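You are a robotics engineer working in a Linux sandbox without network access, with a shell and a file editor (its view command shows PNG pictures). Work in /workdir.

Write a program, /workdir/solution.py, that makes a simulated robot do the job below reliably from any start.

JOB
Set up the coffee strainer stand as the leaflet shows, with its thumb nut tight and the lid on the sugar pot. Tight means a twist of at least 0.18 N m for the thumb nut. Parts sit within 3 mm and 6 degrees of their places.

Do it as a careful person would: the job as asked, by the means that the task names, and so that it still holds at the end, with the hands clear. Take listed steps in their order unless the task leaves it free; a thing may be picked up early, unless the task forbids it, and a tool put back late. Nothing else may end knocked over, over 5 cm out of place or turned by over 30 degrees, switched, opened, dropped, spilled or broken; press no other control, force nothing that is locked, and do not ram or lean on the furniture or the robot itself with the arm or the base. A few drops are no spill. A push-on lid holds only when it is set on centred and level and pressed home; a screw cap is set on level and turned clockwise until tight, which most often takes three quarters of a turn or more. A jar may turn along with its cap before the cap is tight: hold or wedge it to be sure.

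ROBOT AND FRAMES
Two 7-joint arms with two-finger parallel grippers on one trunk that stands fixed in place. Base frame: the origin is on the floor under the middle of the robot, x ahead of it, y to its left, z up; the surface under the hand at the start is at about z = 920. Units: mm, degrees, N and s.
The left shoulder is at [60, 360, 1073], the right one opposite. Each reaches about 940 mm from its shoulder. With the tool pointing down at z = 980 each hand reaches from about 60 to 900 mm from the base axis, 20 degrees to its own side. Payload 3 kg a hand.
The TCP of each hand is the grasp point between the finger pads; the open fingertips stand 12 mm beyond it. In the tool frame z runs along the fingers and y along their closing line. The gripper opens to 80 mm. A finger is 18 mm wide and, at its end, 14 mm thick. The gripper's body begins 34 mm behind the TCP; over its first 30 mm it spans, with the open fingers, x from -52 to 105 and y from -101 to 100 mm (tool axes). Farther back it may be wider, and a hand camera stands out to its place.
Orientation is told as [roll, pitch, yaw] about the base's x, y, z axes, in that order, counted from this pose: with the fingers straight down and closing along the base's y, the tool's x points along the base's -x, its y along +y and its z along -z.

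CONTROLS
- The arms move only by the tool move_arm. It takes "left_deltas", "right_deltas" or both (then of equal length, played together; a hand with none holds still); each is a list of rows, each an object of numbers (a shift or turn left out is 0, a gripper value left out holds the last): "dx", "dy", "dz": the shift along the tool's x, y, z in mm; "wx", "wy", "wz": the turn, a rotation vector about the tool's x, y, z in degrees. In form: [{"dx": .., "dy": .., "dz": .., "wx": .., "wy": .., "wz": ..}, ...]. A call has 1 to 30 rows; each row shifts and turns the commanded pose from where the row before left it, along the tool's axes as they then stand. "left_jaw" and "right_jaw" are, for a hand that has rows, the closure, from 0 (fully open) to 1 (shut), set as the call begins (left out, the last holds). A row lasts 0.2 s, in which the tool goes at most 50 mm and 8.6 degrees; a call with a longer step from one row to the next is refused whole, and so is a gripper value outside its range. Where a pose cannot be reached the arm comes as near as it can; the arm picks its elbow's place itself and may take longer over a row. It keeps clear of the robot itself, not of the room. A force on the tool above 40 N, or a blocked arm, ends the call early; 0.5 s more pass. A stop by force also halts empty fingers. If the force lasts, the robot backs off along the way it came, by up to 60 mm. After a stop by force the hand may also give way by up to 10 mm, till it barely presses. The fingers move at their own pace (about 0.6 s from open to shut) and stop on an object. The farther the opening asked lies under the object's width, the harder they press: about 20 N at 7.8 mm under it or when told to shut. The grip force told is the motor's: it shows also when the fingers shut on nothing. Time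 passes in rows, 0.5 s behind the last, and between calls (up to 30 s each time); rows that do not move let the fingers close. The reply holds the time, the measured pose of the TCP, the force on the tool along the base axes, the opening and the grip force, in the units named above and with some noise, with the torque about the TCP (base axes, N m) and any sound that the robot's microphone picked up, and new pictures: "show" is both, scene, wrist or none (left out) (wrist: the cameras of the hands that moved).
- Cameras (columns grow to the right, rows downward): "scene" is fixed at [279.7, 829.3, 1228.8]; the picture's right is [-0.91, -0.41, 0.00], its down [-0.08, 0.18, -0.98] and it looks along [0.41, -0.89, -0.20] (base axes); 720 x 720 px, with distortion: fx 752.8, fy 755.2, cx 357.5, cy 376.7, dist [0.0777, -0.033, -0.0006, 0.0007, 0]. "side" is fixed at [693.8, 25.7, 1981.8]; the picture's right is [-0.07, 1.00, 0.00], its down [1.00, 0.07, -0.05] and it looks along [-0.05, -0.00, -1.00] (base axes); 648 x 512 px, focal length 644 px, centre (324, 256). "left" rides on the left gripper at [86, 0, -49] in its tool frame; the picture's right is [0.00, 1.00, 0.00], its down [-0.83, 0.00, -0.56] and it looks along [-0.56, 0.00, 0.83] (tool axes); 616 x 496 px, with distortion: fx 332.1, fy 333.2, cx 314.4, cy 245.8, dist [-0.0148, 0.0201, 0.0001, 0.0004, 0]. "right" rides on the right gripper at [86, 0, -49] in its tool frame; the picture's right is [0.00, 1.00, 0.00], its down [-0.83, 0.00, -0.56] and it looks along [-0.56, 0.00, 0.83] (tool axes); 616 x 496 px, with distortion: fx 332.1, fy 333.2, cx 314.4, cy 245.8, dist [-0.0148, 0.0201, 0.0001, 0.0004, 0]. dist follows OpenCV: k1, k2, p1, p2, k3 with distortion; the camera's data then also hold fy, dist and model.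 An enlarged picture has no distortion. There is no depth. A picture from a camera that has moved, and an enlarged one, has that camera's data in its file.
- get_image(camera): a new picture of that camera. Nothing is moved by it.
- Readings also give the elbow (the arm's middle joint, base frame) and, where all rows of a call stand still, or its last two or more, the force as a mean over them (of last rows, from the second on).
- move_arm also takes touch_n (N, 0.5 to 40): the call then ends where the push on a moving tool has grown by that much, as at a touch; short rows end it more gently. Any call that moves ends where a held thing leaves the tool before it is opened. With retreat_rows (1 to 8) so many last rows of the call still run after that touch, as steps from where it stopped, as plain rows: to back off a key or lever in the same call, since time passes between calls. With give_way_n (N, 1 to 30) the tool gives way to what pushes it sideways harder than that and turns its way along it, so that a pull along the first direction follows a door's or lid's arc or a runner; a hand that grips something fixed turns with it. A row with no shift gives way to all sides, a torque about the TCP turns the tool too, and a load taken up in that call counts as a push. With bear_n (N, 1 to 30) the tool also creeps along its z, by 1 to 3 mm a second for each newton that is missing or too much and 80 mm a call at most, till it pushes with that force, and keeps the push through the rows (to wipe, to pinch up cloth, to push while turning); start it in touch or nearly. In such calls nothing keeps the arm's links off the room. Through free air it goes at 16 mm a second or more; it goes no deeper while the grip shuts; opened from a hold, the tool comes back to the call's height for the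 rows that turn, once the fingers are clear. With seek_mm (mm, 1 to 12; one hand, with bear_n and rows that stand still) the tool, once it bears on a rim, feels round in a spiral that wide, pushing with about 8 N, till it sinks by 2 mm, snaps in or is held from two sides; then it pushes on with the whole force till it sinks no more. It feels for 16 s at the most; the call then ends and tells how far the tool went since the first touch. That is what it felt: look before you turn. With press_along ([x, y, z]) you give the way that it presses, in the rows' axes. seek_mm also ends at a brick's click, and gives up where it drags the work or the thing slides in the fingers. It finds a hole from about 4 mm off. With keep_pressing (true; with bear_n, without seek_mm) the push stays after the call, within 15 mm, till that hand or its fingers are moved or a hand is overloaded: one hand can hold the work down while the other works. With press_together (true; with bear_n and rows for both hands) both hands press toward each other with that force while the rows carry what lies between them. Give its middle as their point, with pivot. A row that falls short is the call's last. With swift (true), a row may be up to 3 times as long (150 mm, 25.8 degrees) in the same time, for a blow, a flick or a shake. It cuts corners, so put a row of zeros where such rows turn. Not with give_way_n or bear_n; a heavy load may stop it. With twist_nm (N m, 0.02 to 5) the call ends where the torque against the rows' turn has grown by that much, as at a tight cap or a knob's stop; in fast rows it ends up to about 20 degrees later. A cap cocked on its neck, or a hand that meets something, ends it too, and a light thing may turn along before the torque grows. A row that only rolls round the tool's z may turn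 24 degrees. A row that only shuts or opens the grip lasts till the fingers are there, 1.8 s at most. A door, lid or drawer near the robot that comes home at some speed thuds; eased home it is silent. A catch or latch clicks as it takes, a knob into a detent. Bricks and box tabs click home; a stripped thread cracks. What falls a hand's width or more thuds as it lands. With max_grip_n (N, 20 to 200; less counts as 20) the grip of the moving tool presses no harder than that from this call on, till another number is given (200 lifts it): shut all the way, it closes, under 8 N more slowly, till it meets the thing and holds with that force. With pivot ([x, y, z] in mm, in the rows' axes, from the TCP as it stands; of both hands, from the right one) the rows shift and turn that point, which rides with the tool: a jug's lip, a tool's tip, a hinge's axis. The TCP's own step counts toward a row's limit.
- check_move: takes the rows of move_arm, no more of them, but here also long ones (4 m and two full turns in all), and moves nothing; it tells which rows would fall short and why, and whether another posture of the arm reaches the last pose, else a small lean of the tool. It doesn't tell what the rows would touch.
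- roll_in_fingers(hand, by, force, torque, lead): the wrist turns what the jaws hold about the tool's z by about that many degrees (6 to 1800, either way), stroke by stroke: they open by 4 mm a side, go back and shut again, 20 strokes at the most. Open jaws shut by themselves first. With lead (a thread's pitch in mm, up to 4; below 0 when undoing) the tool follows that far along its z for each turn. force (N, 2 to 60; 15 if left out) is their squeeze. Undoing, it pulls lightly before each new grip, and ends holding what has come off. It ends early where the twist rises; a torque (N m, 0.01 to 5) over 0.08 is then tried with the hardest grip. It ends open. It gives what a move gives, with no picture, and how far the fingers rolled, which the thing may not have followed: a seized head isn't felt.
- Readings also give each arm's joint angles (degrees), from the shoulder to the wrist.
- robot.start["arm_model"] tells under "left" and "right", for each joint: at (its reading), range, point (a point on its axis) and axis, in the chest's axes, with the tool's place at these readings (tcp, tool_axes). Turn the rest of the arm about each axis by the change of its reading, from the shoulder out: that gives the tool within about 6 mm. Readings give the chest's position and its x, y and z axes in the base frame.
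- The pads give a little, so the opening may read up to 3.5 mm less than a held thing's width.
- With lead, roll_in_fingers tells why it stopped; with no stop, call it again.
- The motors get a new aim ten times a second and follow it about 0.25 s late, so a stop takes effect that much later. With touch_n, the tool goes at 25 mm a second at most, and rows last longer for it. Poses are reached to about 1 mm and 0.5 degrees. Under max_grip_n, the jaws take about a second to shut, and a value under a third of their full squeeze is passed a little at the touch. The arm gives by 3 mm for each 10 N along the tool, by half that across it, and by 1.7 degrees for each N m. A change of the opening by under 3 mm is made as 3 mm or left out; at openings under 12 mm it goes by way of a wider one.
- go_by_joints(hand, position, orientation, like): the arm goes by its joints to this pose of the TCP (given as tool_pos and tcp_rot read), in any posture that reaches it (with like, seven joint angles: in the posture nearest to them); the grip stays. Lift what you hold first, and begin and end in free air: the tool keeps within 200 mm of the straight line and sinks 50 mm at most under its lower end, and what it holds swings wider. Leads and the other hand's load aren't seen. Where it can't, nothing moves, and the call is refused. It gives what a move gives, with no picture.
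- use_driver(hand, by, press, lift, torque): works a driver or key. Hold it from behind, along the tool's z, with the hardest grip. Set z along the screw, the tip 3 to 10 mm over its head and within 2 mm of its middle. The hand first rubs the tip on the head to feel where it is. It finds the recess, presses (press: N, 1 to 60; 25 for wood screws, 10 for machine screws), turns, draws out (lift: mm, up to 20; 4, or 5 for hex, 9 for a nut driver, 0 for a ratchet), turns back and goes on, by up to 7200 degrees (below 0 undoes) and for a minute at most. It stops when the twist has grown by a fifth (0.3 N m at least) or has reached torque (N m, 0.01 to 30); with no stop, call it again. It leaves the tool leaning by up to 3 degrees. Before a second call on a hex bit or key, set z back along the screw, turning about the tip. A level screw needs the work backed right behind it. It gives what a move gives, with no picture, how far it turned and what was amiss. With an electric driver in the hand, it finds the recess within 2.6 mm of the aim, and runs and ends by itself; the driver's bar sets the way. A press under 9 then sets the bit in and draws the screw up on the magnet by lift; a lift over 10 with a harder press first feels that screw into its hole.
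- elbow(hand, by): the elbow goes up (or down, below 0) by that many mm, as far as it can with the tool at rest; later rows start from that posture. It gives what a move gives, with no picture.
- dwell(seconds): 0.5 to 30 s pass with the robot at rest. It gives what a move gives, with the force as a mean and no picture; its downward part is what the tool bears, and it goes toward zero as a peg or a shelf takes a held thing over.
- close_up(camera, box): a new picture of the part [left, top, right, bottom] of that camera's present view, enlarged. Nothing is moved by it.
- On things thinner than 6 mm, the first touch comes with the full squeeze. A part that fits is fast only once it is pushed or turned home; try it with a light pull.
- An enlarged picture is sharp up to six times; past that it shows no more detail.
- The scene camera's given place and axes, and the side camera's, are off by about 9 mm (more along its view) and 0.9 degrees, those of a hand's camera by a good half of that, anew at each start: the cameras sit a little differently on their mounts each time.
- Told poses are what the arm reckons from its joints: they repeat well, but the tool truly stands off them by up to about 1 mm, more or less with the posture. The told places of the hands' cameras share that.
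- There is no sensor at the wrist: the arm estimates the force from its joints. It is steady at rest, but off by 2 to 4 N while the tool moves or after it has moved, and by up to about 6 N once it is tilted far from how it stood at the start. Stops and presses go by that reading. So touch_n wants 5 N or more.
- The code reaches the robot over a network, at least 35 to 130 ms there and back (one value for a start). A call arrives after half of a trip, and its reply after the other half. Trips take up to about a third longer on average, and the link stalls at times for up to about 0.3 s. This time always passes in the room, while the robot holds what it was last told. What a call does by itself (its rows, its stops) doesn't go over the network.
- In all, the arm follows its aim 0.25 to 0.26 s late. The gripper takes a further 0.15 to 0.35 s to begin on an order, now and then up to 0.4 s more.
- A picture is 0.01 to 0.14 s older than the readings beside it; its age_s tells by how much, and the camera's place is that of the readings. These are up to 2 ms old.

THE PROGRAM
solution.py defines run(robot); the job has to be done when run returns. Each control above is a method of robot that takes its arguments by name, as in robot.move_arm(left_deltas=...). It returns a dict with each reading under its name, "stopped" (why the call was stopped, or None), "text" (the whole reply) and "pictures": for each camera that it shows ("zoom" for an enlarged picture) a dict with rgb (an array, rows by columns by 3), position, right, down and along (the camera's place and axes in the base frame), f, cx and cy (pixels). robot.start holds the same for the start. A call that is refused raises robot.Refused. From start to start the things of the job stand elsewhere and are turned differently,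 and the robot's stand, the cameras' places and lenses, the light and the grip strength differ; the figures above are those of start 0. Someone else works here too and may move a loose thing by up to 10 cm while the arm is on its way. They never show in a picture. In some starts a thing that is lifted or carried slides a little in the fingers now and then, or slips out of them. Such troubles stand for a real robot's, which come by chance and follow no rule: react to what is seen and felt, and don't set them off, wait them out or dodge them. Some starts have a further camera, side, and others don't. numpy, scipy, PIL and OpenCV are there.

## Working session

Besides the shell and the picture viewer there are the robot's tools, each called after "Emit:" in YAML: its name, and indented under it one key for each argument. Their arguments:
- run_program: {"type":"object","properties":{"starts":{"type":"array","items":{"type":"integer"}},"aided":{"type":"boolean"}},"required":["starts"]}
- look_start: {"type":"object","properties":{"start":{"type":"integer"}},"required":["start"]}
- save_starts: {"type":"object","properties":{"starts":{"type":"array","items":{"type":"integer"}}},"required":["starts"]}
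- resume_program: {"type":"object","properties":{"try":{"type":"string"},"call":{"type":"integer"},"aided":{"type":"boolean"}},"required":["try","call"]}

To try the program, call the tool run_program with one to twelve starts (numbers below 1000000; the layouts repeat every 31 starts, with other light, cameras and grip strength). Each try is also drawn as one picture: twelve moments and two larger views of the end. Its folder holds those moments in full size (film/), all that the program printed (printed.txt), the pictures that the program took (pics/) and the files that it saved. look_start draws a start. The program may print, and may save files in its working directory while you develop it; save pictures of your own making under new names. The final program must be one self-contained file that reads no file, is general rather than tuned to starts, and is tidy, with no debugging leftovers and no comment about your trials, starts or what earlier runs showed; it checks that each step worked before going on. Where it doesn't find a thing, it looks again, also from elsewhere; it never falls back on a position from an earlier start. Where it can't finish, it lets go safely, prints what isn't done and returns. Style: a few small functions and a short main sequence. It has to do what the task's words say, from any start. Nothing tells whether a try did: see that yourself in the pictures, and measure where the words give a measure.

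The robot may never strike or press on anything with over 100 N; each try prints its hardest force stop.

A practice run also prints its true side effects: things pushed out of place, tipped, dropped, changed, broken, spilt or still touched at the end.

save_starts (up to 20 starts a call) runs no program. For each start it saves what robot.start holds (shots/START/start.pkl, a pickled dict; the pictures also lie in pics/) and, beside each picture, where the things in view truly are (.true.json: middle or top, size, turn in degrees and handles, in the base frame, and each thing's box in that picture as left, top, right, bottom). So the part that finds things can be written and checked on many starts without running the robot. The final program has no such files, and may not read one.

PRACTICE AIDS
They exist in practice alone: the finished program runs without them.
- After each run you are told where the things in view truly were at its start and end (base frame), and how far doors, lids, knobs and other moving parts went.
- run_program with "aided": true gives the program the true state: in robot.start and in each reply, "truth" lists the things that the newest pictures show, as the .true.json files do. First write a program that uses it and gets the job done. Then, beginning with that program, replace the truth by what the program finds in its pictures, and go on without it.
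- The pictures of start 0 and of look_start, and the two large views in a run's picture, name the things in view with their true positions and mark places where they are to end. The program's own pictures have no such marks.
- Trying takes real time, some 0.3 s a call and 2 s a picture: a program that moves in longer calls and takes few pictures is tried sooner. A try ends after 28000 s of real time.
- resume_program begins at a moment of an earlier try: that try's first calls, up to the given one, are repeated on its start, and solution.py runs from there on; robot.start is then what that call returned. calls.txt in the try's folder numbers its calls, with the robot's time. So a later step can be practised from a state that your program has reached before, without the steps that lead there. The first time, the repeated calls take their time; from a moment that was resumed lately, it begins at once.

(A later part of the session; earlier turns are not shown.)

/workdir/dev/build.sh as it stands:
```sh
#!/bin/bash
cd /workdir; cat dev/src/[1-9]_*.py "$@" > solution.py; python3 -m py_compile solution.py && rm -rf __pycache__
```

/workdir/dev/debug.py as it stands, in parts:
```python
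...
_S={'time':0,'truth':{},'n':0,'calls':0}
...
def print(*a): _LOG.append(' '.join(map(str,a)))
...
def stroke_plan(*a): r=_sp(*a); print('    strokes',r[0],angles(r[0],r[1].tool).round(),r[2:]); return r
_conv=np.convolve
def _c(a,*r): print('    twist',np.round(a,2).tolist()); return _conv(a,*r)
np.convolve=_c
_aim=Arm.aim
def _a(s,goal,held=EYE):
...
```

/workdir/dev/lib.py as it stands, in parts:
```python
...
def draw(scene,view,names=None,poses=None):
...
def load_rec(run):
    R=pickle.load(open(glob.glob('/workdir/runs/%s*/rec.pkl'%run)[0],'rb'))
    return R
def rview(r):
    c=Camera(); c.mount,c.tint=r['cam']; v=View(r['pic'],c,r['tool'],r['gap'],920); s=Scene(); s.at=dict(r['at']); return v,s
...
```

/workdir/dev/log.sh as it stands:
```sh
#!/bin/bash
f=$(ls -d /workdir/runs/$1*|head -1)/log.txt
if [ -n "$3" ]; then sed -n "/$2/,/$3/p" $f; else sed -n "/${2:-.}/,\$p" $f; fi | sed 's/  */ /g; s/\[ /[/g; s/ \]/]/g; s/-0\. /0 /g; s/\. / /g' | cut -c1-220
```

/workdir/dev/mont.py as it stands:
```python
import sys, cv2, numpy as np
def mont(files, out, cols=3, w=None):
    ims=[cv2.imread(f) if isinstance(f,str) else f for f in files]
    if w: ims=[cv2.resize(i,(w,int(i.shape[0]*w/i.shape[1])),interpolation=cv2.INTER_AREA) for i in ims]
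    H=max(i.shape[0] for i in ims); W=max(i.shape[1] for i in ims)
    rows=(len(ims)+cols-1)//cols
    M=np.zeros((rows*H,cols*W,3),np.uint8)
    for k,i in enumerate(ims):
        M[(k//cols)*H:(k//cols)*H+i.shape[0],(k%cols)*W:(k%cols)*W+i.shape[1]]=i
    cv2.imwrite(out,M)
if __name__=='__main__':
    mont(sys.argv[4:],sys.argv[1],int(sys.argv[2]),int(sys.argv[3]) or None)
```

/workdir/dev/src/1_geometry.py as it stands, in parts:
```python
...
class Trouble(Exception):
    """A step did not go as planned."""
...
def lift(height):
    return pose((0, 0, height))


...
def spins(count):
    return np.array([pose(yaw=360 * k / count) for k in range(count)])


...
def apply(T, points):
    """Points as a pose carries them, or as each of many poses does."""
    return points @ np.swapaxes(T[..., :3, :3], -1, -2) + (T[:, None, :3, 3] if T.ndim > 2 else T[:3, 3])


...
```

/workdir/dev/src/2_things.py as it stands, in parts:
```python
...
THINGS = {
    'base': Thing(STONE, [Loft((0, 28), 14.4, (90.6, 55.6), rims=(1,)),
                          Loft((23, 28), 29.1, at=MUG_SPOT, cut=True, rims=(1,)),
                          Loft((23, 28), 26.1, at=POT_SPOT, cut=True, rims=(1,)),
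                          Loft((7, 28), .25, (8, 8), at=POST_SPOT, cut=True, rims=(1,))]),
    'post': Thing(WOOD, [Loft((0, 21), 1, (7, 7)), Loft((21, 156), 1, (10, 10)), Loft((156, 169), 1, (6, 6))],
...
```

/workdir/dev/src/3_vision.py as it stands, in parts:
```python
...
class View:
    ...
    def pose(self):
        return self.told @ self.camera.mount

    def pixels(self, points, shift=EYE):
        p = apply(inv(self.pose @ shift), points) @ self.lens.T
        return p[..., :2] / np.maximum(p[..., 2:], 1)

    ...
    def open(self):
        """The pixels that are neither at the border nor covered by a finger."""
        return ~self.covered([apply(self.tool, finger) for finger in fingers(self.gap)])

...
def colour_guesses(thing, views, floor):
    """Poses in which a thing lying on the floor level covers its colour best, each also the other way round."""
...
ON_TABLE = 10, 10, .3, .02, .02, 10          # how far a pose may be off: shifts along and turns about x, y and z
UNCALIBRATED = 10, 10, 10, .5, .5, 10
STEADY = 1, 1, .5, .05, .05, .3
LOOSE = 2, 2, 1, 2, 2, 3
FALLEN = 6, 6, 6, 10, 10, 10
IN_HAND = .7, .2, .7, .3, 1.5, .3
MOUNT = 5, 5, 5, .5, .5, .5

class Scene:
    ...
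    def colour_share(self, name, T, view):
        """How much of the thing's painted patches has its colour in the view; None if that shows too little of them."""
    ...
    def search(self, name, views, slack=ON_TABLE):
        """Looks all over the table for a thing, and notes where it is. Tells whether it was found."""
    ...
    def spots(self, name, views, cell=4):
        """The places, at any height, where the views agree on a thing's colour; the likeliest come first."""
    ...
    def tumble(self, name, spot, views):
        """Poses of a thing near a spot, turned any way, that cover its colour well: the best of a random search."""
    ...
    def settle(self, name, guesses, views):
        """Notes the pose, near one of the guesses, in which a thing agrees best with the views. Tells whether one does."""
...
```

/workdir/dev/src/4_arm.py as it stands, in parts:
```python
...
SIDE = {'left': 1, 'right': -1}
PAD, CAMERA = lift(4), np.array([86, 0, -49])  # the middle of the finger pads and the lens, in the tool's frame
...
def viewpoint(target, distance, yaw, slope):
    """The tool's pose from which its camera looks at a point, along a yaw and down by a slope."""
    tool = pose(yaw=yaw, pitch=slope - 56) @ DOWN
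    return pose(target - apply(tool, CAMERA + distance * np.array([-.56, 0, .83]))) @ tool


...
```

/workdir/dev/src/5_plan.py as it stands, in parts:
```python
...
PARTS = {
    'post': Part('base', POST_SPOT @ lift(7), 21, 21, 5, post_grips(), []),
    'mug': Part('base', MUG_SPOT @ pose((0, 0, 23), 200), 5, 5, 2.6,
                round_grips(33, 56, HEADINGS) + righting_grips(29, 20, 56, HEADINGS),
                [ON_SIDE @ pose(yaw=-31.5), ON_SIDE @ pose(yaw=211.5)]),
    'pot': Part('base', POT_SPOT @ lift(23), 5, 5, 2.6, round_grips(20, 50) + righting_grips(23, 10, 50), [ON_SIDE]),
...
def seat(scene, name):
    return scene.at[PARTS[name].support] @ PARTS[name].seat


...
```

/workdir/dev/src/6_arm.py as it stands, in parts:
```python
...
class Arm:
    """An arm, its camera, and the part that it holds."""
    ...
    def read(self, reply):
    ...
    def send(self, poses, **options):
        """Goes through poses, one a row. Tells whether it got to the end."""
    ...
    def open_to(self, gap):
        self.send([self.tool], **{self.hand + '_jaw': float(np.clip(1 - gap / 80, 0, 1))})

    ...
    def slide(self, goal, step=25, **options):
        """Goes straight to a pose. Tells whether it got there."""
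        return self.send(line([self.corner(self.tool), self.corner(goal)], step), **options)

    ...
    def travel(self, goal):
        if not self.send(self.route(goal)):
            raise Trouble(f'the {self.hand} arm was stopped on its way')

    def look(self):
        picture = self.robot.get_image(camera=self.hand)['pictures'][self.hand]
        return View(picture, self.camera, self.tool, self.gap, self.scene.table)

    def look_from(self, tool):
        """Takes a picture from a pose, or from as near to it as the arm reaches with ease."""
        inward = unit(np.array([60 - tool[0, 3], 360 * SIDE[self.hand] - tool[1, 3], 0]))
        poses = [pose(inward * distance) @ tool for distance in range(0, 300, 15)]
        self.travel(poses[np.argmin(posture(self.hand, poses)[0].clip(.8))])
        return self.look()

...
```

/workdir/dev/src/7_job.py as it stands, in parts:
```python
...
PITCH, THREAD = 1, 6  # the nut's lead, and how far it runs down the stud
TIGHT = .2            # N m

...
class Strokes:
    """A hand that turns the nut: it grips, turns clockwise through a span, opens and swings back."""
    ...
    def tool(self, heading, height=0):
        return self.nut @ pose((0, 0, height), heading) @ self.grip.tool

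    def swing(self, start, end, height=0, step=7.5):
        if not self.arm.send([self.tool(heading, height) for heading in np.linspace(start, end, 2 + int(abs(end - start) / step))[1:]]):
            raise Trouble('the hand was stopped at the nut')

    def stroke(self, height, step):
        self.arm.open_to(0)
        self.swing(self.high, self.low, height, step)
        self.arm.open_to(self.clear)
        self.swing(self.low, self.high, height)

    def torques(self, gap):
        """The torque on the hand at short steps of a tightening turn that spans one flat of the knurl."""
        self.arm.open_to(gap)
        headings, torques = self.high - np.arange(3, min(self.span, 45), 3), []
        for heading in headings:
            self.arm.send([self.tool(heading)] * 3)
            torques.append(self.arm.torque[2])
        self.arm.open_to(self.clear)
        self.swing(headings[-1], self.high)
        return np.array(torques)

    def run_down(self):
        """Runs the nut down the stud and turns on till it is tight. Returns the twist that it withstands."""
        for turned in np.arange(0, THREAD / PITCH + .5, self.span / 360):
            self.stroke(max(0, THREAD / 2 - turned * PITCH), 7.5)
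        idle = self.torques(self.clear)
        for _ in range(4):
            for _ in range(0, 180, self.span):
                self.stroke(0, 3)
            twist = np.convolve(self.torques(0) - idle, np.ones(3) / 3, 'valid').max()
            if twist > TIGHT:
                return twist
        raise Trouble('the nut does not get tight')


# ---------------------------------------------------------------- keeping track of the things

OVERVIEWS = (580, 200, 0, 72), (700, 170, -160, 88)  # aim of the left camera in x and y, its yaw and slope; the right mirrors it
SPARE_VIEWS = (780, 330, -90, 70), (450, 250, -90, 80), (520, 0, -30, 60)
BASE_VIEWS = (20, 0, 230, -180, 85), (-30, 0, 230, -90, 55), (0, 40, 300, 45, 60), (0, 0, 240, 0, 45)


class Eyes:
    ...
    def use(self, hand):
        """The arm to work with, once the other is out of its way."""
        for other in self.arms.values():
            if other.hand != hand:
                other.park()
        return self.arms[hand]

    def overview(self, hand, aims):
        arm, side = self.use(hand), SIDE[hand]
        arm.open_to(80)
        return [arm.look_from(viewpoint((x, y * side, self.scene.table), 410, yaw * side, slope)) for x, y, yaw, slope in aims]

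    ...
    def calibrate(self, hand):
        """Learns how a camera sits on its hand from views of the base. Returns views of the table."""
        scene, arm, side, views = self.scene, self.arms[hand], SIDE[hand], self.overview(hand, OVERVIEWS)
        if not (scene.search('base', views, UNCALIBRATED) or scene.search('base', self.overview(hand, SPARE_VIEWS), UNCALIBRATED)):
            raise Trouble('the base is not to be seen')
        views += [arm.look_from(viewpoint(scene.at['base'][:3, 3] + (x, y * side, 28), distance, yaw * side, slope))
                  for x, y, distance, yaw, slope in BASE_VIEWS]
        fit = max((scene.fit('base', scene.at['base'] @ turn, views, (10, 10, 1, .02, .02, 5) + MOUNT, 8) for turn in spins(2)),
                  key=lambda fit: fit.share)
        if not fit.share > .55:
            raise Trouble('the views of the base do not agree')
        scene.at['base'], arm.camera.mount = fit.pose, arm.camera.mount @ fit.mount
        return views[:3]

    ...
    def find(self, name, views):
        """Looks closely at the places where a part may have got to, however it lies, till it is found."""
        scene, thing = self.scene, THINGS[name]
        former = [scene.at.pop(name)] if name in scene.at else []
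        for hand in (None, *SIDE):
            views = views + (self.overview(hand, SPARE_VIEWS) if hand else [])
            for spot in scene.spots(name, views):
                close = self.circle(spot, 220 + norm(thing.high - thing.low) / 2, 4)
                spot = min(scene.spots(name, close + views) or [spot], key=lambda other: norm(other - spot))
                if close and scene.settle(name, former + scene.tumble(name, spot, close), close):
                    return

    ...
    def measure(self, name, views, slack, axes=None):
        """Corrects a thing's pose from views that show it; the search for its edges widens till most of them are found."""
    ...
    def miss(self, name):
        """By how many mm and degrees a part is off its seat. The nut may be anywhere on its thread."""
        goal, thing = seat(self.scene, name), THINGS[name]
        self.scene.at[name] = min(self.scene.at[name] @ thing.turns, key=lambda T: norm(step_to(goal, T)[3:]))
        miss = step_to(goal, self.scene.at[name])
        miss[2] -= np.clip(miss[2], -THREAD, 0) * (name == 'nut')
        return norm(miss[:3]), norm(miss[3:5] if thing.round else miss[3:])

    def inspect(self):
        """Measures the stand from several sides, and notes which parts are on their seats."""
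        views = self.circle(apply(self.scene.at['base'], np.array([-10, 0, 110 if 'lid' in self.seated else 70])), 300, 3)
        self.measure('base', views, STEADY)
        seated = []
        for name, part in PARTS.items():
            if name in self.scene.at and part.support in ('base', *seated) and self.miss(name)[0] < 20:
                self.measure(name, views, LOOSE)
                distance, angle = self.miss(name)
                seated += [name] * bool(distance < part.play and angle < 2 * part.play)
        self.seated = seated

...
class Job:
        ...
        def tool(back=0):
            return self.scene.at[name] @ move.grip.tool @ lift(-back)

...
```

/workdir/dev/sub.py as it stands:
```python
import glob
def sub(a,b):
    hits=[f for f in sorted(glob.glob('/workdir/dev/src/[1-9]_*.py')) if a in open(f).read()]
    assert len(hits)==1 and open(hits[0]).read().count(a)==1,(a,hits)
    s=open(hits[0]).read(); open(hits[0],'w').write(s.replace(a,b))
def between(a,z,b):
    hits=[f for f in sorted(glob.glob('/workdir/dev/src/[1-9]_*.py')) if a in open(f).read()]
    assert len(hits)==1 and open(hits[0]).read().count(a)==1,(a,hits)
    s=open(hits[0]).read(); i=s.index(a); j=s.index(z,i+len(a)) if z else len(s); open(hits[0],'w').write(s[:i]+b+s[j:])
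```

```bash
cd /workdir; dev/log.sh 025_start37 | grep -n "^\[\|!!\|inspect\|settle" | cut -c1-200 | head -120
```

```text
1:[0 s, call 0] do survey
2:[56 s, call 28] do make_room
3:[56 s, call 28] do post
4:[56 s, call 28] carry ('post', 'right', 'base', 2.22, [-91.0, 40.0, 0.0], [-11.0, -50.0, -0.0], [792.0, 86.0, 927.0])
11: !! [105 s, call 44] the post has slipped out of the fingers
13:[105 s, call 44] do recover
14: settle post [20, 21, 22, 23] True [620.3 124.9 931.1] err [1.3 0 0.1] tilt 90 90
16: inspect {} 0
17:[183 s, call 74] do post
18:[183 s, call 74] carry ('post', 'left', 'base', 2.88, [-92.0, 30.0, 1.0], [-101.0, -60.0, 0.0], [792.0, 88.0, 927.0])
25:[203 s, call 90] put 
39: inspect {'post': [0.4, 0.3]} 1
40:[253 s, call 116] do mug
41:[253 s, call 116] carry ('mug', 'left', 'base', 0.1, [-134.0, 15.0, 0.0], [-141.0, 15.0, 0.0], [723.0, 101.0, 943.0])
48:[275 s, call 133] put 
58: inspect {'post': [0.4, 0.2], 'mug': [0.8, 1.9]} 2
59:[301 s, call 152] do pot
60:[301 s, call 152] carry ('pot', 'right', 'base', 0.18, [-15.0, 15.0, 0.0], [184.0, 15.0, -0.0], [713.0, 2.0, 943.0])
67:[323 s, call 170] put 
79: inspect {'post': [0.2, 0.2], 'mug': [0.9, 2.0], 'pot': [0.3, 0.3]} 3
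80:[358 s, call 190] do lid
81:[358 s, call 190] carry ('lid', 'right', 'pot', 0.31, [-0.0, 15.0, -0.0], [184.0, 15.0, 0.0], [713.0, 2.0, 982.0])
88:[377 s, call 204] put 
106: inspect {'post': [0.4, 0.3], 'mug': [1.1, 2.2], 'pot': [2.5, 1.0], 'lid': [1.8, 1.2]} 4
107:[423 s, call 234] do ring arm
108:[423 s, call 234] carry ('ring arm', 'left', 'post', 0.66, [13.0, 25.0, 0.0], [-191.0, 25.0, 0.0], [792.0, 88.0, 1083.0])
115:[441 s, call 251] put 
128: inspect {'post': [0.6, 1.4], 'mug': [1.0, 2.0], 'pot': [2.6, 0.2], 'lid': [1.9, 0.2], 'ring arm': [1.4, 5.1]} 5
129:[475 s, call 271] do nut
130:[475 s, call 271] carry ('nut', 'left', 'post', 0.72, [75.0, 25.0, 0.0], [-176.0, 26.0, 1.0], [788.0, 89.0, 1103.0])
137:[496 s, call 288] put 
150: inspect {'post': [0.5, 1.4], 'mug': [1.2, 2.0], 'pot': [3.1, 0.1], 'lid': [2.4, 0.2], 'ring arm': [1.3, 4.8], 'nut': [0.6, 0.8]} 4
151:[532 s, call 308] do pot
152:[532 s, call 308] carry ('pot', 'left', 'base', 2.03, [-161.0, 25.0, -0.0], [-146.0, 25.0, 0.0], [713.0, 1.0, 944.0])
159:[559 s, call 326] put 
189: !! [654 s, call 377] the pot does not go in
191:[654 s, call 377] do recover
193: settle pot [117, 118, 119, 120] True [710.4 -1.2 948.6] err [0.2 -1.5 3.4] tilt 5 5
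200: inspect {'post': [0.6, 1.5], 'mug': [0.9, 2.2], 'pot': [6.2, 5.0], 'ring arm': [1.4, 4.7], 'nut': [1.8, 1.4]} 4
201:[764 s, call 427] do pot
202:[764 s, call 427] carry ('pot', 'right', 'base', 0.39, [63.0, -11.0, 3.0], [49.0, -15.0, -0.0], [713.0, 1.0, 943.0])
209:[788 s, call 445] put 
238: !! [882 s, call 494] the pot does not go in
240:[882 s, call 494] do recover
242: settle pot [150, 151, 152, 153] True [712.2 0.9 947.] err [-0.1 -1 3.8] tilt 1 0
249: inspect {'post': [0.6, 1.5], 'mug': [1.0, 2.2], 'pot': [3.3, 0.7], 'ring arm': [1.4, 4.8], 'nut': [1.9, 0.8]} 4
250:[983 s, call 543] do pot
251:[983 s, call 543] carry ('pot', 'right', 'base', 0.81, [199.0, 25.0, 1.0], [199.0, 25.0, 0.0], [713.0, 1.0, 943.0])
258:[1009 s, call 559] put 
286: !! [1113 s, call 604] the pot does not go in
288:[1113 s, call 604] do recover
289: settle pot [183, 184, 185, 186] True [710.7 -1.2 992.4] err [0.1 -1.2 3.6] tilt 179 0
295: inspect {'post': [0.6, 1.6], 'mug': [1.1, 2.1], 'ring arm': [1.6, 4.8], 'nut': [2.1, 0.6]} 4
296:[1225 s, call 654] do pot
297:[1225 s, call 654] carry ('pot', 'right', None, 4.04, [80.0, -45.0, -1.0], [30.0, 45.0, 0.0], [465.0, -111.0, 945.0])
304:[1263 s, call 669] put 
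310:[1281 s, call 682] do pot
311:[1281 s, call 682] carry ('pot', 'left', 'base', 1.55, [-150.0, 60.0, -0.0], [19.0, -30.0, -0.0], [712.0, 1.0, 943.0])
318:[1305 s, call 700] put 
332: inspect {'post': [0.7, 1.6], 'mug': [1.0, 2.2], 'pot': [1.8, 0.2], 'ring arm': [1.4, 4.7], 'nut': [1.9, 0.4]} 5
333:[1336 s, call 720] do lid
334: !! [1336 s, call 720] the lid is not to be seen
336:[1336 s, call 720] do recover
337: settle lid [219, 220, 221, 222] False [479.0, -87.0, 934.0]
338: settle lid [223, 224, 225, 226] True [470.4 -82.5 944.8] err [0.4 0.5 0.2] tilt 137 136
345: inspect {'post': [0.7, 1.5], 'mug': [1.1, 2.2], 'pot': [1.5, 0.3], 'ring arm': [1.4, 4.7], 'nut': [1.8, 1.6]} 5
346:[1433 s, call 755] do lid
347:[1433 s, call 755] carry ('lid', 'right', None, 2.52, [156.0, -32.0, 1.0], [-60.0, 50.0, 0.0], [454.0, -67.0, 936.0])
354:[1476 s, call 773] put 
360:[1496 s, call 785] do lid
361:[1496 s, call 785] carry ('lid', 'right', 'pot', 0.59, [120.0, 40.0, -0.0], [49.0, -15.0, -0.0], [712.0, 2.0, 981.0])
362: !! [1503 s, call 788] the lid is not where it should be
365:[1503 s, call 788] do recover
366: settle lid [243, 244, 245, 246] False [453.0, -67.0, 934.0]
367: settle lid [250, 251, 252, 253] False [453.0, -67.0, 934.0]
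368: settle lid [257, 258, 259, 260] False [453.0, -67.0, 934.0]
375: inspect {'post': [0.8, 1.5], 'mug': [1.0, 2.3], 'pot': [1.5, 0.4], 'ring arm': [1.3, 4.6], 'nut': [1.9, 1.5]} 5
376:[1674 s, call 849] do lid
377: !! [1674 s, call 849] the lid is not to be seen
379:[1674 s, call 849] do recover
380: settle lid [268, 269, 270, 271] False [453.0, -67.0, 934.0]
381: settle lid [275, 276, 277, 278] False [453.0, -67.0, 934.0]
382: settle lid [282, 283, 284, 285] False [453.0, -67.0, 934.0]
389: inspect {'post': [0.7, 1.6], 'mug': [1.0, 2.2], 'pot': [1.4, 0.2], 'ring arm': [1.5, 4.6], 'nut': [2.1, 1.0]} 5
390:[1845 s, call 910] do lid
391: !! [1845 s, call 910] the lid is not to be seen
393:[1845 s, call 910] do recover
394: settle lid [293, 294, 295, 296] True [454.4 -67.3 920.1] err [1.4 -0.3 0.6] tilt 0 0
401: inspect {'post': [0.7, 1.6], 'mug': [1.1, 2.2], 'pot': [1.5, 0.2], 'ring arm': [1.3, 4.7], 'nut': [1.8, 0.4]} 5
402:[1924 s, call 938] do lid
403:[1924 s, call 938] carry ('lid', 'left', 'pot', 0.5, [-150.0, 15.0, -0.0], [-146.0, 15.0, -0.0], [712.0, 1.0, 980.0])
410:[1943 s, call 953] put 
438: !! [2049 s, call 1003] the lid does not go in
440:[2049 s, call 1003] do recover
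447: inspect {'post': [0.6, 1.6], 'mug': [1.1, 2.0], 'pot': [1.6, 0.2], 'ring arm': [1.4, 4.6], 'nut': [1.8, 1.2]} 5
448:[2107 s, call 1028] do lid
449:[2107 s, call 1028] carry ('lid', 'right', 'pot', 0.57, [135.0, -15.0, 0.0], [79.0, -15.0, 0.0], [712.0, 1.0, 980.0])
456:[2132 s, call 1046] put 
484: !! [2237 s, call 1093] the lid does not go in
486:[2237 s, call 1093] do recover
493: inspect {'post': [0.8, 1.6], 'mug': [1.0, 2.2], 'pot': [1.7, 0.2], 'ring arm': [1.5, 4.6], 'nut': [1.9, 1.2]} 5
494:[2296 s, call 1118] do lid
495:[2296 s, call 1118] carry ('lid', 'left', 'pot', 0.93, [-180.0, -15.0, 1.0], [34.0, -15.0, -0.0], [712.0, 1.0, 980.0])
502:[2321 s, call 1136] put 
530: !! [2434 s, call 1185] the lid does not go in
532:[2434 s, call 1185] do recover
539: inspect {'post': [0.7, 1.6], 'mug': [1.0, 2.1], 'pot': [1.6, 0.2], 'ring arm': [1.5, 4.7], 'nut': [1.7, 1.3]} 5
540:[2505 s, call 1211] do lid
541:[2505 s, call 1211] carry ('lid', 'left', 'pot', 1.01, [-104.0, 34.0, 1.0], [-131.0, 35.0, -0.0], [712.0, 1.0, 980.0])
548:[2527 s, call 1227] put 
576: !! [2632 s, call 1275] the lid does not go in
578:[2632 s, call 1275] do recover
579: !! unwind
586: inspect {'post': [0.6, 1.6], 'mug': [1.0, 2.2], 'pot': [1.5, 0.4], 'ring arm': [1.6, 4.7], 'nut': [2.1, 1.2]} 5
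587:[2693 s, call 1301] do lid
588:[2693 s, call 1301] carry ('lid', 'left', 'pot', 1.06, [29.0, 45.0, -1.0], [-161.0, 45.0, 0.0], [712.0, 1.0, 981.0])
595:[2713 s, call 1318] put 
623: !! [2825 s, call 1368] the lid does not go in
```

```bash
cd /workdir; dev/log.sh 025_start37 | sed -n '80,106p;151,188p;361,364p' | cut -c1-170
```

```text
[358 s, call 190] do lid
[358 s, call 190] carry ('lid', 'right', 'pot', 0.31, [-0.0, 15.0, -0.0], [184.0, 15.0, 0.0], [713.0, 2.0, 982.0])
 v62 lid [0.96] at [584.3 -288.3 920.1] moved [0.2 0.1 0 0 0 -0.] err [1.3 -1.3 0.6] tilt 0 0
 v63 lid [0.9] at [584.3 -288.6 920.1] moved [0.1 -0.3 0 0 0 -0.] err [1.3 -1.6 0.6] tilt 0 0
 v64 lid [0.88] at [583.8 -288.4 920.2] moved [-0.5 0.2 0.1 0 0 -0.] err [0.8 -1.4 0.7] tilt 0 0
 v65 lid [0.83] at [584 -288.4 920.3] moved [0.2 0 0.1 0 0 -0.] err [1 -1.4 0.8] tilt 0 0
 aim 0 [0.2 0.2 0.1] q [-22.4, 15.7, 31.1, 117.4, -6.5, 64.2, 12.3]
 v66 lid [0.43, 0.85] at [583.4 -289.5 949.5] moved [-0.2 -1.3 -0.6 -0.6 0 0.] err [0.4 -0.4 -0.] tilt 0 1
[377 s, call 204] put 
 v67 lid [0.27, 0.29, 0.51] at [716.1 -0.2 1012.2] moved [2.5 -1.4 1.3 -0.2 -2.2 0.] err [1.6 0 1.7] tilt 2 1
 v67 pot [0.91] at [712.1 -0.4 943.4] moved [-1 -1.9 0 0 0 -0.] err [-0.8 -1.3 0.2] tilt 0 0
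 v68 lid [0.6, 0.56, 0.58] at [712.6 -0.2 993.7] moved [0.1 -0.1 0.1 0 -0.1 0.] err [1.6 -0.2 1.2] tilt 0 3
 v68 pot [0.76] at [712.3 -0.5 943.3] moved [0.1 0 -0.1 0 0 -0.] err [-0.7 -1.3 0.1] tilt 0 0
 aim 4 [0.3 0.5 0.1] q [-9.0, 45.7, 55.9, 81.4, -48.6, 65.0, -131.0]
 call 214 STOP ['stopped in row 7 (right hand): touch'] [709.4, 1.1, 1017.1] [0.3, 1.3, 0.8] 12.6
 v69 lid [0.66, 0.67, 0.63] at [712.2 0.4 989.5] moved [0.2 -0.1 0.3 0 0.1 -0.] err [2.3 -0.5 1.] tilt 1 3
 v70 lid [0.58, 0.58, 0.55] at [712.7 -0.9 993.8] moved [0.1 0.1 -0.2 0.1 0 -0.] err [1.8 -0.9 1.3] tilt 0 3
 v70 pot [0.8] at [712.5 -0.3 943.2] moved [0.2 0.1 -0.2 0 0 -0.] err [-0.5 -1.2 -0.] tilt 0 0
 aim 3 [-0.1 -0.2 -0.1] q [-9.4, 45.3, 55.8, 82.1, -48.4, 64.2, -130.5]
 call 222 STOP ['the right tool went since the first touch: [1.0, -0.2, -6.0]', 'stopped in row 2 (right hand): it sank and bears again, or is held from two sides'] [710.
 v71 lid [0.44, 0.73, 0.69] at [711.5 -1.3 982.3] moved [-2.2 -1.2 -1 -0.4 1.4 -0.] err [-0.4 -1.2 -0.2] tilt 0 0
 v74* base [0.84] at [738.5 57.6 920.2] moved [-0.2 0.2 -0.1 0 0 -0.] err [0.5 0.6 0.2] tilt 0 0
 v74* post [0.89] at [792.1 87.8 927.1] moved [0 -0.2 -0.2 0 0 -0.4] err [0.3 -0.1 0.1] tilt 0 0
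 v74* mug [0.73, 0.72, 0.71] at [723.1 100.5 943.3] moved [0.1 -0.2 0 -0.1 0 -0.1] err [0.7 -0.2 0.2] tilt 1 0
 v74* pot [0.95] at [711.5 0.9 945.3] moved [-0.7 0.9 2.3 1.2 0.2 -0.] err [0.7 0.5 2.1] tilt 1 0
 v74* lid [0.83] at [712.1 0.7 982.2] moved [-0.4 0.8 0.5 0.1 -0.2 0.] err [0.1 0.8 0.7] tilt 0 0
 inspect {'post': [0.4, 0.3], 'mug': [1.1, 2.2], 'pot': [2.5, 1.0], 'lid': [1.8, 1.2]} 4
[532 s, call 308] do pot
[532 s, call 308] carry ('pot', 'left', 'base', 2.03, [-161.0, 25.0, -0.0], [-146.0, 25.0, 0.0], [713.0, 1.0, 944.0])
 v97 pot [nan] at [711.5 0.4 946.3] moved [0 0 0 0 0 0.] err [0.5 0.4 3.1] tilt 0 0
 v98 pot [nan] at [711.5 0.4 946.3] moved [0 0 0 0 0 0.] err [0.5 0.4 3.1] tilt 0 0
 v99 pot [1.0] at [712 0.3 946.3] moved [0.5 -0.1 0 0 0 0.] err [1.1 0.3 3.1] tilt 0 0
 v100 pot [1.0] at [712.1 0 946.3] moved [0 -0.3 0 0 0 -0.] err [1.1 0 3.1] tilt 0 0
 aim 4 [0 0 0.2] q [38.7, 32.5, -8.2, 90.7, -22.0, 43.3, -114.3]
 v101 pot [0.61, 0.59, 0.55] at [711.9 -0.1 972.4] moved [-0.1 -0.3 0 -0.1 0.1 0.] err [0.1 -0.1 3.2] tilt 0 0
[559 s, call 326] put 
 v102 pot [0.53, 0.56, 0.52] at [712.6 0.1 970.7] moved [0 -0.4 0 0.1 -0.2 -0.] err [0.6 0 3.5] tilt 0 0
 v102 base [0.98] at [738.8 57 920.3] moved [0.1 -0.5 -0.3 0 0 0.1] err [0.8 0 0.3] tilt 0 0
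 v103 pot [0.6, 0.59, 0.61] at [713.6 1 953.8] moved [0.4 0 0.3 0 0 -0.] err [0.6 0 3.6] tilt 0 0
 v103 base [0.98] at [739 57.1 920.2] moved [0.2 0.1 -0.1 0 0 0.] err [1 0.1 0.2] tilt 0 0
 aim 4 [0.2 0.3 -0.2] q [41.3, 35.1, -10.4, 84.7, -21.7, 52.8, -100.3]
 call 335 STOP ['stopped in row 10 (left hand): touch'] [711.2, 0.5, 984.0] [2.5, 2.9, -0.2] 49.1
 v104 pot [0.98] at [713.4 0.7 946.8] moved [0.4 -0.1 0 0.1 -0.1 0.] err [0.2 -0.4 3.6] tilt 0 0
 v105 pot [0.64, 0.65, 0.65] at [713.3 1 953.5] moved [0 0 0.1 0 0 0.] err [0.4 0 3.3] tilt 0 0
 v105 base [1.0] at [738.9 57 920.2] moved [0 -0.1 0 0 0 0.] err [0.9 0 0.2] tilt 0 0
 aim 4 [0.4 -0.8 0.6] q [40.9, 35.3, -9.9, 84.1, -21.4, 53.5, -100.7]
 call 345 STOP ['stopped in row 6 (left hand): touch'] [710.6, 2.1, 983.8] [1.6, -0.8, 0.3] 48.9
 v106 pot [0.96] at [712.3 1.5 946.6] moved [-0.6 -0.4 -0.1 -0.5 0.7 -0.] err [1.4 -0.1 3.4] tilt 1 0
 v107 pot [0.55, 0.65, 0.62] at [712 0.1 953.9] moved [-0.9 -0.2 0 -1 1.7 0.] err [1.6 -0.7 7.7] tilt 2 1
 v107 base [1.0] at [738.8 57.1 920.4] moved [-0.1 0 0.2 0 0 0.] err [0.8 0.1 0.4] tilt 0 0
 aim 4 [-0.1 -0.5 0.1] q [41.2, 34.8, -9.6, 85.4, -25.5, 52.2, -97.9]
 call 354 STOP ['the left tool went since the first touch: [-3.4, -1.0, -1.5]', 'stopped in row 2 (left hand): it sank and bears again, or is held from two sides'] [707.7
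 call 355 STOP ['stopped in row 7 (left hand): touch'] [708.6, -0.4, 985.5] [2.4, 0.4, 1.5] 48.9
 v108 pot [0.6, 0.63, 0.59] at [711.7 0 948.6] moved [0.7 0.2 0.2 0.1 -0.2 0.] err [0.3 0.1 5.4] tilt 1 0
 v109 pot [0.59, 0.58, 0.58] at [713.6 0.7 953.3] moved [0.4 0.2 0.4 -0.1 0.2 -0.] err [0.6 -0.2 5.1] tilt 0 3
 v109 base [1.0] at [739 57 920.1] moved [0.1 -0.1 -0.3 0 0 -0.1] err [1 0 0.1] tilt 0 0
 aim 4 [-0.2 -0.5 -0.2] q [40.4, 34.5, -8.6, 86.1, -26.5, 51.8, -97.0]
 call 364 STOP ['the left tool went since the first touch: [-2.4, -1.5, 0.2]', 'stopped in row 2 (left hand): it sank and bears again, or is held from two sides'] [707.9,
 call 365 STOP ['stopped in row 7 (left hand): touch'] [708.8, -0.2, 985.1] [1.8, 0.5, 0.0] 48.9
 v110 pot [0.65, 0.67, 0.62] at [711.7 0.3 948.5] moved [-0.6 -0.3 -0.1 -0.7 1 -0.] err [0.8 -0.5 5.3] tilt 1 1
 v111 pot [0.62, 0.61, 0.63] at [713.1 0.6 953.2] moved [0.5 0.3 0.2 0.4 -0.6 -0.] err [0.8 -0.6 5.] tilt 1 3
 v111 base [0.96] at [739 57.2 920.2] moved [0 0.2 0.1 0 0 0.] err [1 0.2 0.2] tilt 0 0
 aim 4 [0.1 -0.3 -0.1] q [40.3, 34.4, -8.4, 86.2, -27.4, 51.7, -96.1]
 call 375 STOP ['stopped in row 7 (left hand): touch'] [709.9, 0.7, 984.0] [1.5, 1.1, -0.2] 48.9
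 v112 pot [0.64, 0.64, 0.61] at [712.4 1.4 948.] moved [-0.5 -0.2 0.5 -0.3 0.4 0.] err [0.7 -0.4 4.8] tilt 1 0
[1496 s, call 785] carry ('lid', 'right', 'pot', 0.59, [120.0, 40.0, -0.0], [49.0, -15.0, -0.0], [712.0, 2.0, 981.0])
 !! [1503 s, call 788] the lid is not where it should be
 v238 lid [0.23, 0.26, 0.25] at [453.9 -66.8 936.4] moved [0 0 0 0 0 0.] err [-5 10.5 10.7] tilt 55 0
Trouble: the lid is not where it should be.
```

```bash
cd /workdir; cat > /tmp/e.py <<'E'
from sub import *
sub("UNCALIBRATED = 10, 10, 10, .5, .5, 10","UNCALIBRATED = 10, 10, 12, .5, .5, 10")
sub("MOUNT = 5, 5, 5, .5, .5, .5","MOUNT = 5, 5, 10, .5, .5, .5")
between("        scene, arm, side, views = self.scene, self.arms[hand], SIDE[hand], self.overview(hand, OVERVIEWS)","        views += [arm.look_from(viewpoint(scene.at['base']",
"""        scene, arm, side, views = self.scene, self.arms[hand], SIDE[hand], self.overview(hand, OVERVIEWS)

        def base_shows(views):
            return any(scene.search('base', [view], UNCALIBRATED) for view in views[::-1])

        if not (base_shows(views) or base_shows(self.overview(hand, SPARE_VIEWS))):
            raise Trouble('the base is not to be seen')
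""")
sub("(10, 10, 1, .02, .02, 5) + MOUNT, 8) for turn in spins(2)),","(10, 10, 1, .02, .02, 5) + MOUNT, 20) for turn in spins(2)),")
E
PYTHONPATH=dev python3 /tmp/e.py
cat > /tmp/s.py <<'E'
exec(open('/workdir/dev/lib.py').read())
R=load_rec('025_start37')
ims=[]
for k in (66,67,243,244,245,246):
    v,s=rview(R[k]); 
    for f in R[k]['fits']: s.at[f[0]]=f[2]
    t=R[k]['truth'].get('lid'); 
    if k>200: s.at['lid']=pose((453,-67,920))
    im=draw(s,v,['lid'] if k in(66,67) else []); c=(v.pixels(apply(s.at['lid'],np.array([0,0,10.])))*2).astype(int)
    w=260 if k<200 else 130
    im=cv2.copyMakeBorder(im,300,300,300,300,0)[c[1]+300-w:c[1]+300+w,c[0]+300-w:c[0]+300+w]; ims.append(cv2.resize(im,(400,400)))
cv2.imwrite('dev/m.png',np.vstack([np.hstack(ims[:3]),np.hstack(ims[3:])]))
E
rm -f dev/m.png; python3 /tmp/s.py
```

```text
(no output)
```

View /workdir/dev/m.png

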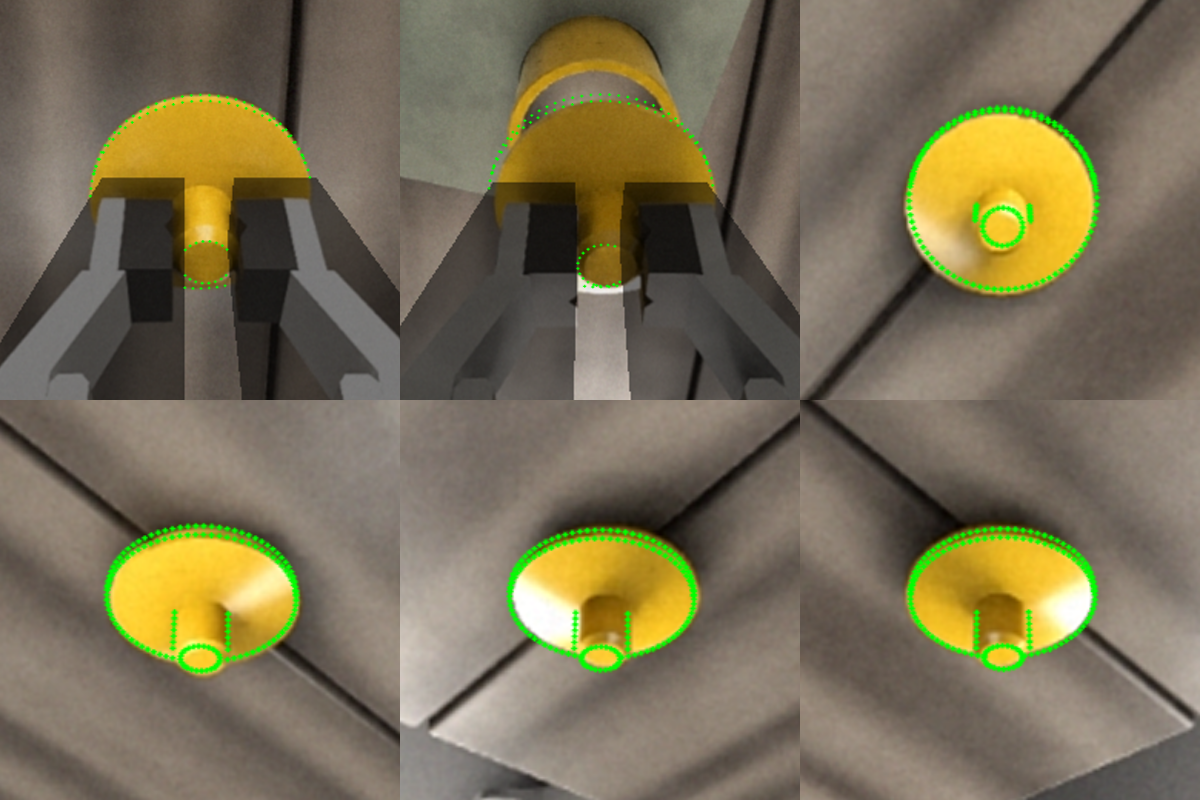

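```bash
cd /workdir; cat > /tmp/s.py <<'E'
exec(open('/workdir/dev/lib.py').read())
R=load_rec('025_start37')
V=[rview(R[k])[0] for k in (243,244,245,246)]; s=rview(R[243])[1]; s.at.pop('lid',None)
sp=s.spots('lid',V); print(sp)
t=time.time(); G=s.tumble('lid',sp[0],V); print(len(G),time.time()-t)
for T in G[:12]+[pose((453,-67,920))]:
    fit=s.fit('lid',T,V,FALLEN,1.5*THINGS['lid'].step)
    col=[s.colour_share('lid',fit.pose,v) for v in V]
    print(T[:3,3],round(np.degrees(np.arccos(T[2,2]))),'->',fit.pose[:3,3],round(np.degrees(np.arccos(fit.pose[2,2]))),round(fit.share,2),np.array(col))
v,s=rview(R[67]); n,T,N,sl,ax=R[67]['fits'][0]; s.at['lid']=T
ims=[draw(s,v,['lid'])[300:900,330:930]]
f=s.fit('lid',T,[v],sl,3,ax); print(f.share); s.at['lid']=f.pose; ims.append(draw(s,v,['lid'])[300:900,330:930])
cv2.imwrite('dev/m.png',np.hstack(ims))
E
rm -f dev/m.png; python3 /tmp/s.py
```

```text
[array([456.4 , -68.66, 929.68])]
30 1.8635399341583252
[457.45 -68.44 944.45] 134 -> [458.92 -67.51 943.08] 132 0.25 [0.77 0.93 0.74 0.6 ]
[457.01 -68.38 944.21] 134 -> [458.64 -67.75 942.91] 133 0.24 [0.75 0.94 0.8  0.6 ]
[456.62 -68.74 944.12] 130 -> [456.09 -69.84 942.68] 131 0.23 [0.9  0.96 0.62 0.56]
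[457.94 -69.48 944.89] 136 -> [458.64 -69.14 942.42] 134 0.25 [0.78 0.93 0.83 0.61]
[456.58 -68.77 944.02] 134 -> [453.62 -69.28 941.44] 132 0.26 [0.87 0.9  0.75 0.59]
[457.86 -70.29 944.88] 127 -> [457.11 -71.62 943.96] 127 0.22 [0.87 0.92 0.67 0.59]
[458.7  -68.04 944.6 ] 137 -> [458.88 -68.   942.6 ] 136 0.23 [0.84 0.85 0.78 0.6 ]
[458.04 -69.28 945.17] 130 -> [459.08 -70.04 943.39] 131 0.25 [0.73 0.84 0.82 0.6 ]
[457.88 -66.44 944.84] 135 -> [458.38 -66.31 942.38] 134 0.25 [0.84 0.92 0.75 0.58]
[458.3  -66.91 944.71] 134 -> [459.11 -66.68 943.3 ] 135 0.24 [0.82 0.91 0.69 0.55]
[456.76 -68.57 945.42] 130 -> [457.47 -68.65 942.51] 128 0.24 [0.77 0.85 0.78 0.6 ]
[454.77 -68.01 945.5 ] 132 -> [453.54 -69.38 940.83] 127 0.29 [0.85 0.93 0.69 0.6 ]
[453. -67. 920.] 0 -> [454.4  -67.   920.21] 0 0.85 [0.92 1.   0.9  0.93]
0.2736842105263158
```

View /workdir/dev/m.png

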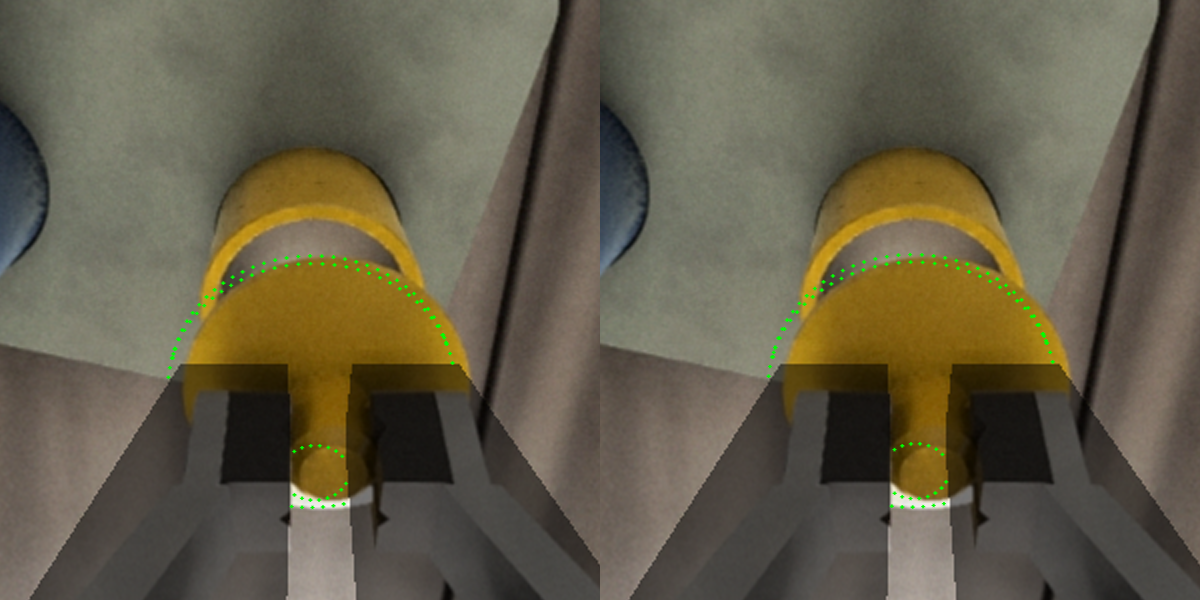

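```bash
cd /workdir; cat > /tmp/s.py <<'E'
exec(open('/workdir/dev/lib.py').read())
for f in sorted(glob.glob('runs/02[45]*/rec.pkl')):
    R=pickle.load(open(f,'rb')); out={}
    for k,r in enumerate(R[:140]):
        if not r['load'] or r['load'] not in('lid','nut','strainer','post','ring arm'): continue
        v,s=rview(r); n=r['load']; T=r['at'][n]
        fit=s.fit(n,T,[v],(1.5,1.5,1,.3,2,.3),6,v.tool@PAD)
        pad=apply(inv(T),(v.tool@PAD)[:3,3]) 
        y=apply(inv(v.tool@PAD),apply(fit.pose,pad*([0,0,1] if n in('lid','nut') else 1)))[1]
        if n in('lid','nut'): out.setdefault(n,[]).append('%.1f'%y)
    print(f[5:16],out)
E
python3 /tmp/s.py | tr -d "'"
```

```text
024_start36 {lid: [-0.5, -0.3, -0.2, -0.3], nut: [-0.6, -0.6, -0.4, -0.4]}
024_start37 {}
024_start38 {lid: [1.0, 1.2, 1.0, 1.4], nut: [0.5, 1.2, 0.8, 0.6]}
024_start39 {}
024_start40 {}
024_start41 {lid: [-0.0, -0.3, -0.1, -0.2], nut: [0.0, -0.3, -0.2, -0.2, -0.4, -0.4, 0.0, 0.2, -0.3, -0.1, -0.4, -0.1, -0.2, -0.3, -0.2, -0.2, -0.1, 0.2]}
024_start42 {lid: [0.2, 0.5, 0.3, 0.2], nut: [0.5, 0.1, -0.3, -0.0]}
024_start43 {lid: [-0.6, 0.4, 0.5, 0.4], nut: [-0.4, -0.6, -0.7, -0.5]}
025_start37 {lid: [-1.2, 1.7, 0.8, 1.1, 0.6, 1.7], nut: [-0.2, 0.9, 0.7, 0.9]}
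025_start39 {lid: [0.7, -0.7, -0.8, -0.6], nut: [-0.7, -0.2, 0.5, 0.3]}
025_start40 {lid: [0.9, -0.4, -0.1, 0.1], nut: [1.0, -0.3, 0.0, 0.3]}
025_start41 {lid: [0.2, -0.3, 0.2, -0.1], nut: [0.2, -0.4, -0.3, -0.0]}
025_start47 {nut: [-0.6, 0.1, 0.2, 0.2, -0.6, -0.2, -0.4, -0.2], lid: [-0.3, -0.5, 0.1, -0.1]}
025_start59 {}
```

```bash
cd /workdir; cat > /tmp/e.py <<'E'
from sub import *
sub("IN_HAND = .7, .2, .7, .3, 1.5, .3","IN_HAND = .7, .7, .7, .3, 1.5, .3")
sub("""                self.measure(name, views, LOOSE)
""","""                if not (name == 'pot' and 'lid' in self.scene.at and self.miss('lid')[0] < 20):  # the lid hides its rim
                    self.measure(name, views, LOOSE)
""")
sub("""                if close and scene.settle(name, former + scene.tumble(name, spot, close), close):""",
"""                if close and scene.settle(name, former + colour_guesses(thing, close, scene.table) + scene.tumble(name, spot, close), close):""")
between("    def torques(self, gap):","# ---------------------------------------------------------------- keeping track",'''    def torques(self, gap):
        """The torque on the hand at short steps of a tightening turn."""
        self.arm.open_to(gap)
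        headings, torques = self.high - np.arange(3, min(self.span, 3 * KNURL) + 1, 3), []
        for heading in headings:
            self.arm.send([self.tool(heading)] * 3)
            torques.append(self.arm.torque[2])
        self.arm.open_to(self.clear)
        self.swing(headings[-1], self.high)
        return np.array(torques)

    def twist(self):
        """The peak of the twist that the nut withstands, which swells and ebbs as the fingers ride over the knurl."""
        torques = self.torques(0) - self.torques(self.clear)
        return torques.mean() + 2 * abs(np.mean(torques * np.exp(2j * np.pi * 3 * np.arange(len(torques)) / KNURL)))

    def run_down(self):
        """Runs the nut down the stud and turns on slowly till it is tight. Returns the twist that it withstands."""
        for turned in np.arange(0, THREAD / PITCH + .5, self.span / 360):
            self.stroke(max(0, THREAD / 2 - turned * PITCH), 7.5)
        for _ in range(3):
            for _ in range(0, 720, self.span):
                self.stroke(0, 3)
            if (twist := self.twist()) > TIGHT:
                break
        if twist < TIGHT / 2:
            raise Trouble('the nut does not get tight')
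        return twist


''')
sub("TIGHT = .2            # N m","KNURL = 30            # the angle from one flat of its rim to the next\nTIGHT = .2            # N m")
E
PYTHONPATH=dev python3 /tmp/e.py
python3 - <<'E'
s=open('/workdir/dev/debug.py').read()
a=s.index("_conv=np.convolve"); b=s.index("_aim=Arm.aim")
s=s[:a]+'''_tw=Strokes.twist
def _t2(s):
    r=_tw(s); t={_NAME.get(x['name']):x for x in _S['last'].get('truth',[])}; print('    twist %.3f'%r,t.get('nut',{}).get('yaw')); return r
Strokes.twist=_t2
'''+s[b:]
open('/workdir/dev/debug.py','w').write(s)
E
for d in runs/01[6-9]* runs/02[0-5]*; do grep -H -B2 "!!.*\(slipped\|left the tool\)" $d/log.txt 2>/dev/null | sed 's/  */ /g' | cut -c6-190; done | head -60
```

```text
025_start37/log.txt- aim 4 [-0.4 0.2 0. ] q [25.7, 25.0, 4.4, 110.1, 58.0, 38.2, 75.2]
025_start37/log.txt- call 44 STOP ['stopped in row 6 (right hand): the held thing left the tool'] [614.5, 18.4, 980.7] [0.2, 1.6, -1.6] 0.0
025_start37/log.txt: !! [105 s, call 44] the post has slipped out of the fingers
025_start40/log.txt-[238 s, call 116] put 
025_start40/log.txt- call 117 STOP ['stopped in row 13 (right hand): the held thing left the tool'] [670.3, -47.6, 1004.7] [0.2, 1.0, 0.2] 12.1
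025_start40/log.txt: !! [242 s, call 117] the pot has slipped out of the fingers
```

```bash
cd /workdir; cat > dev/x_tw.py <<'E'

def _exp(job):
    scene=job.scene; robot=job.eyes.arms['left'].robot
    upright = seat(scene, 'post') @ PARTS['nut'].seat
    nut = pose((*(scene.at['nut'] + upright)[:2, 3] / 2, upright[2, 3] - THREAD))
    hand, *st = stroke_plan(scene, nut); arm=job.eyes.use(hand); s=Strokes(arm,nut,*st)
    arm.travel(s.tool(s.high)@lift(-75)); arm.open_to(s.clear); arm.slide(s.tool(s.high),4)
    def yaw(): arm.look(); return _S['truth']['nut']['yaw'],_S['truth'].get('post',{}).get('yaw')
    _b.print(s.span,yaw())
    for k in range(7):
        for _ in range(0,720,s.span): s.stroke(0,3)
        _b.print('%.3f'%s.twist(),yaw())
    raise SystemExit
_RESUME=('025_start47',460,_exp)
E
dev/build.sh dev/debug.py dev/x_tw.py; grep -n "do tighten\|do straighten" runs/025_start47/log.txt; head -3 runs/028_start47/calls.txt; ls runs/028_start47
```

```text
140:[466 s, call 274] do tighten
157:[913 s, call 460] do tighten
161:[1178 s, call 559] do straighten
1 2.3 s move_arm
2 3.0 s move_arm
3 4.2 s move_arm
calls.txt
film
film.png
log.txt
pics
printed.txt
rec.pkl
solution.py
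state.pkl
tw.pkl
```

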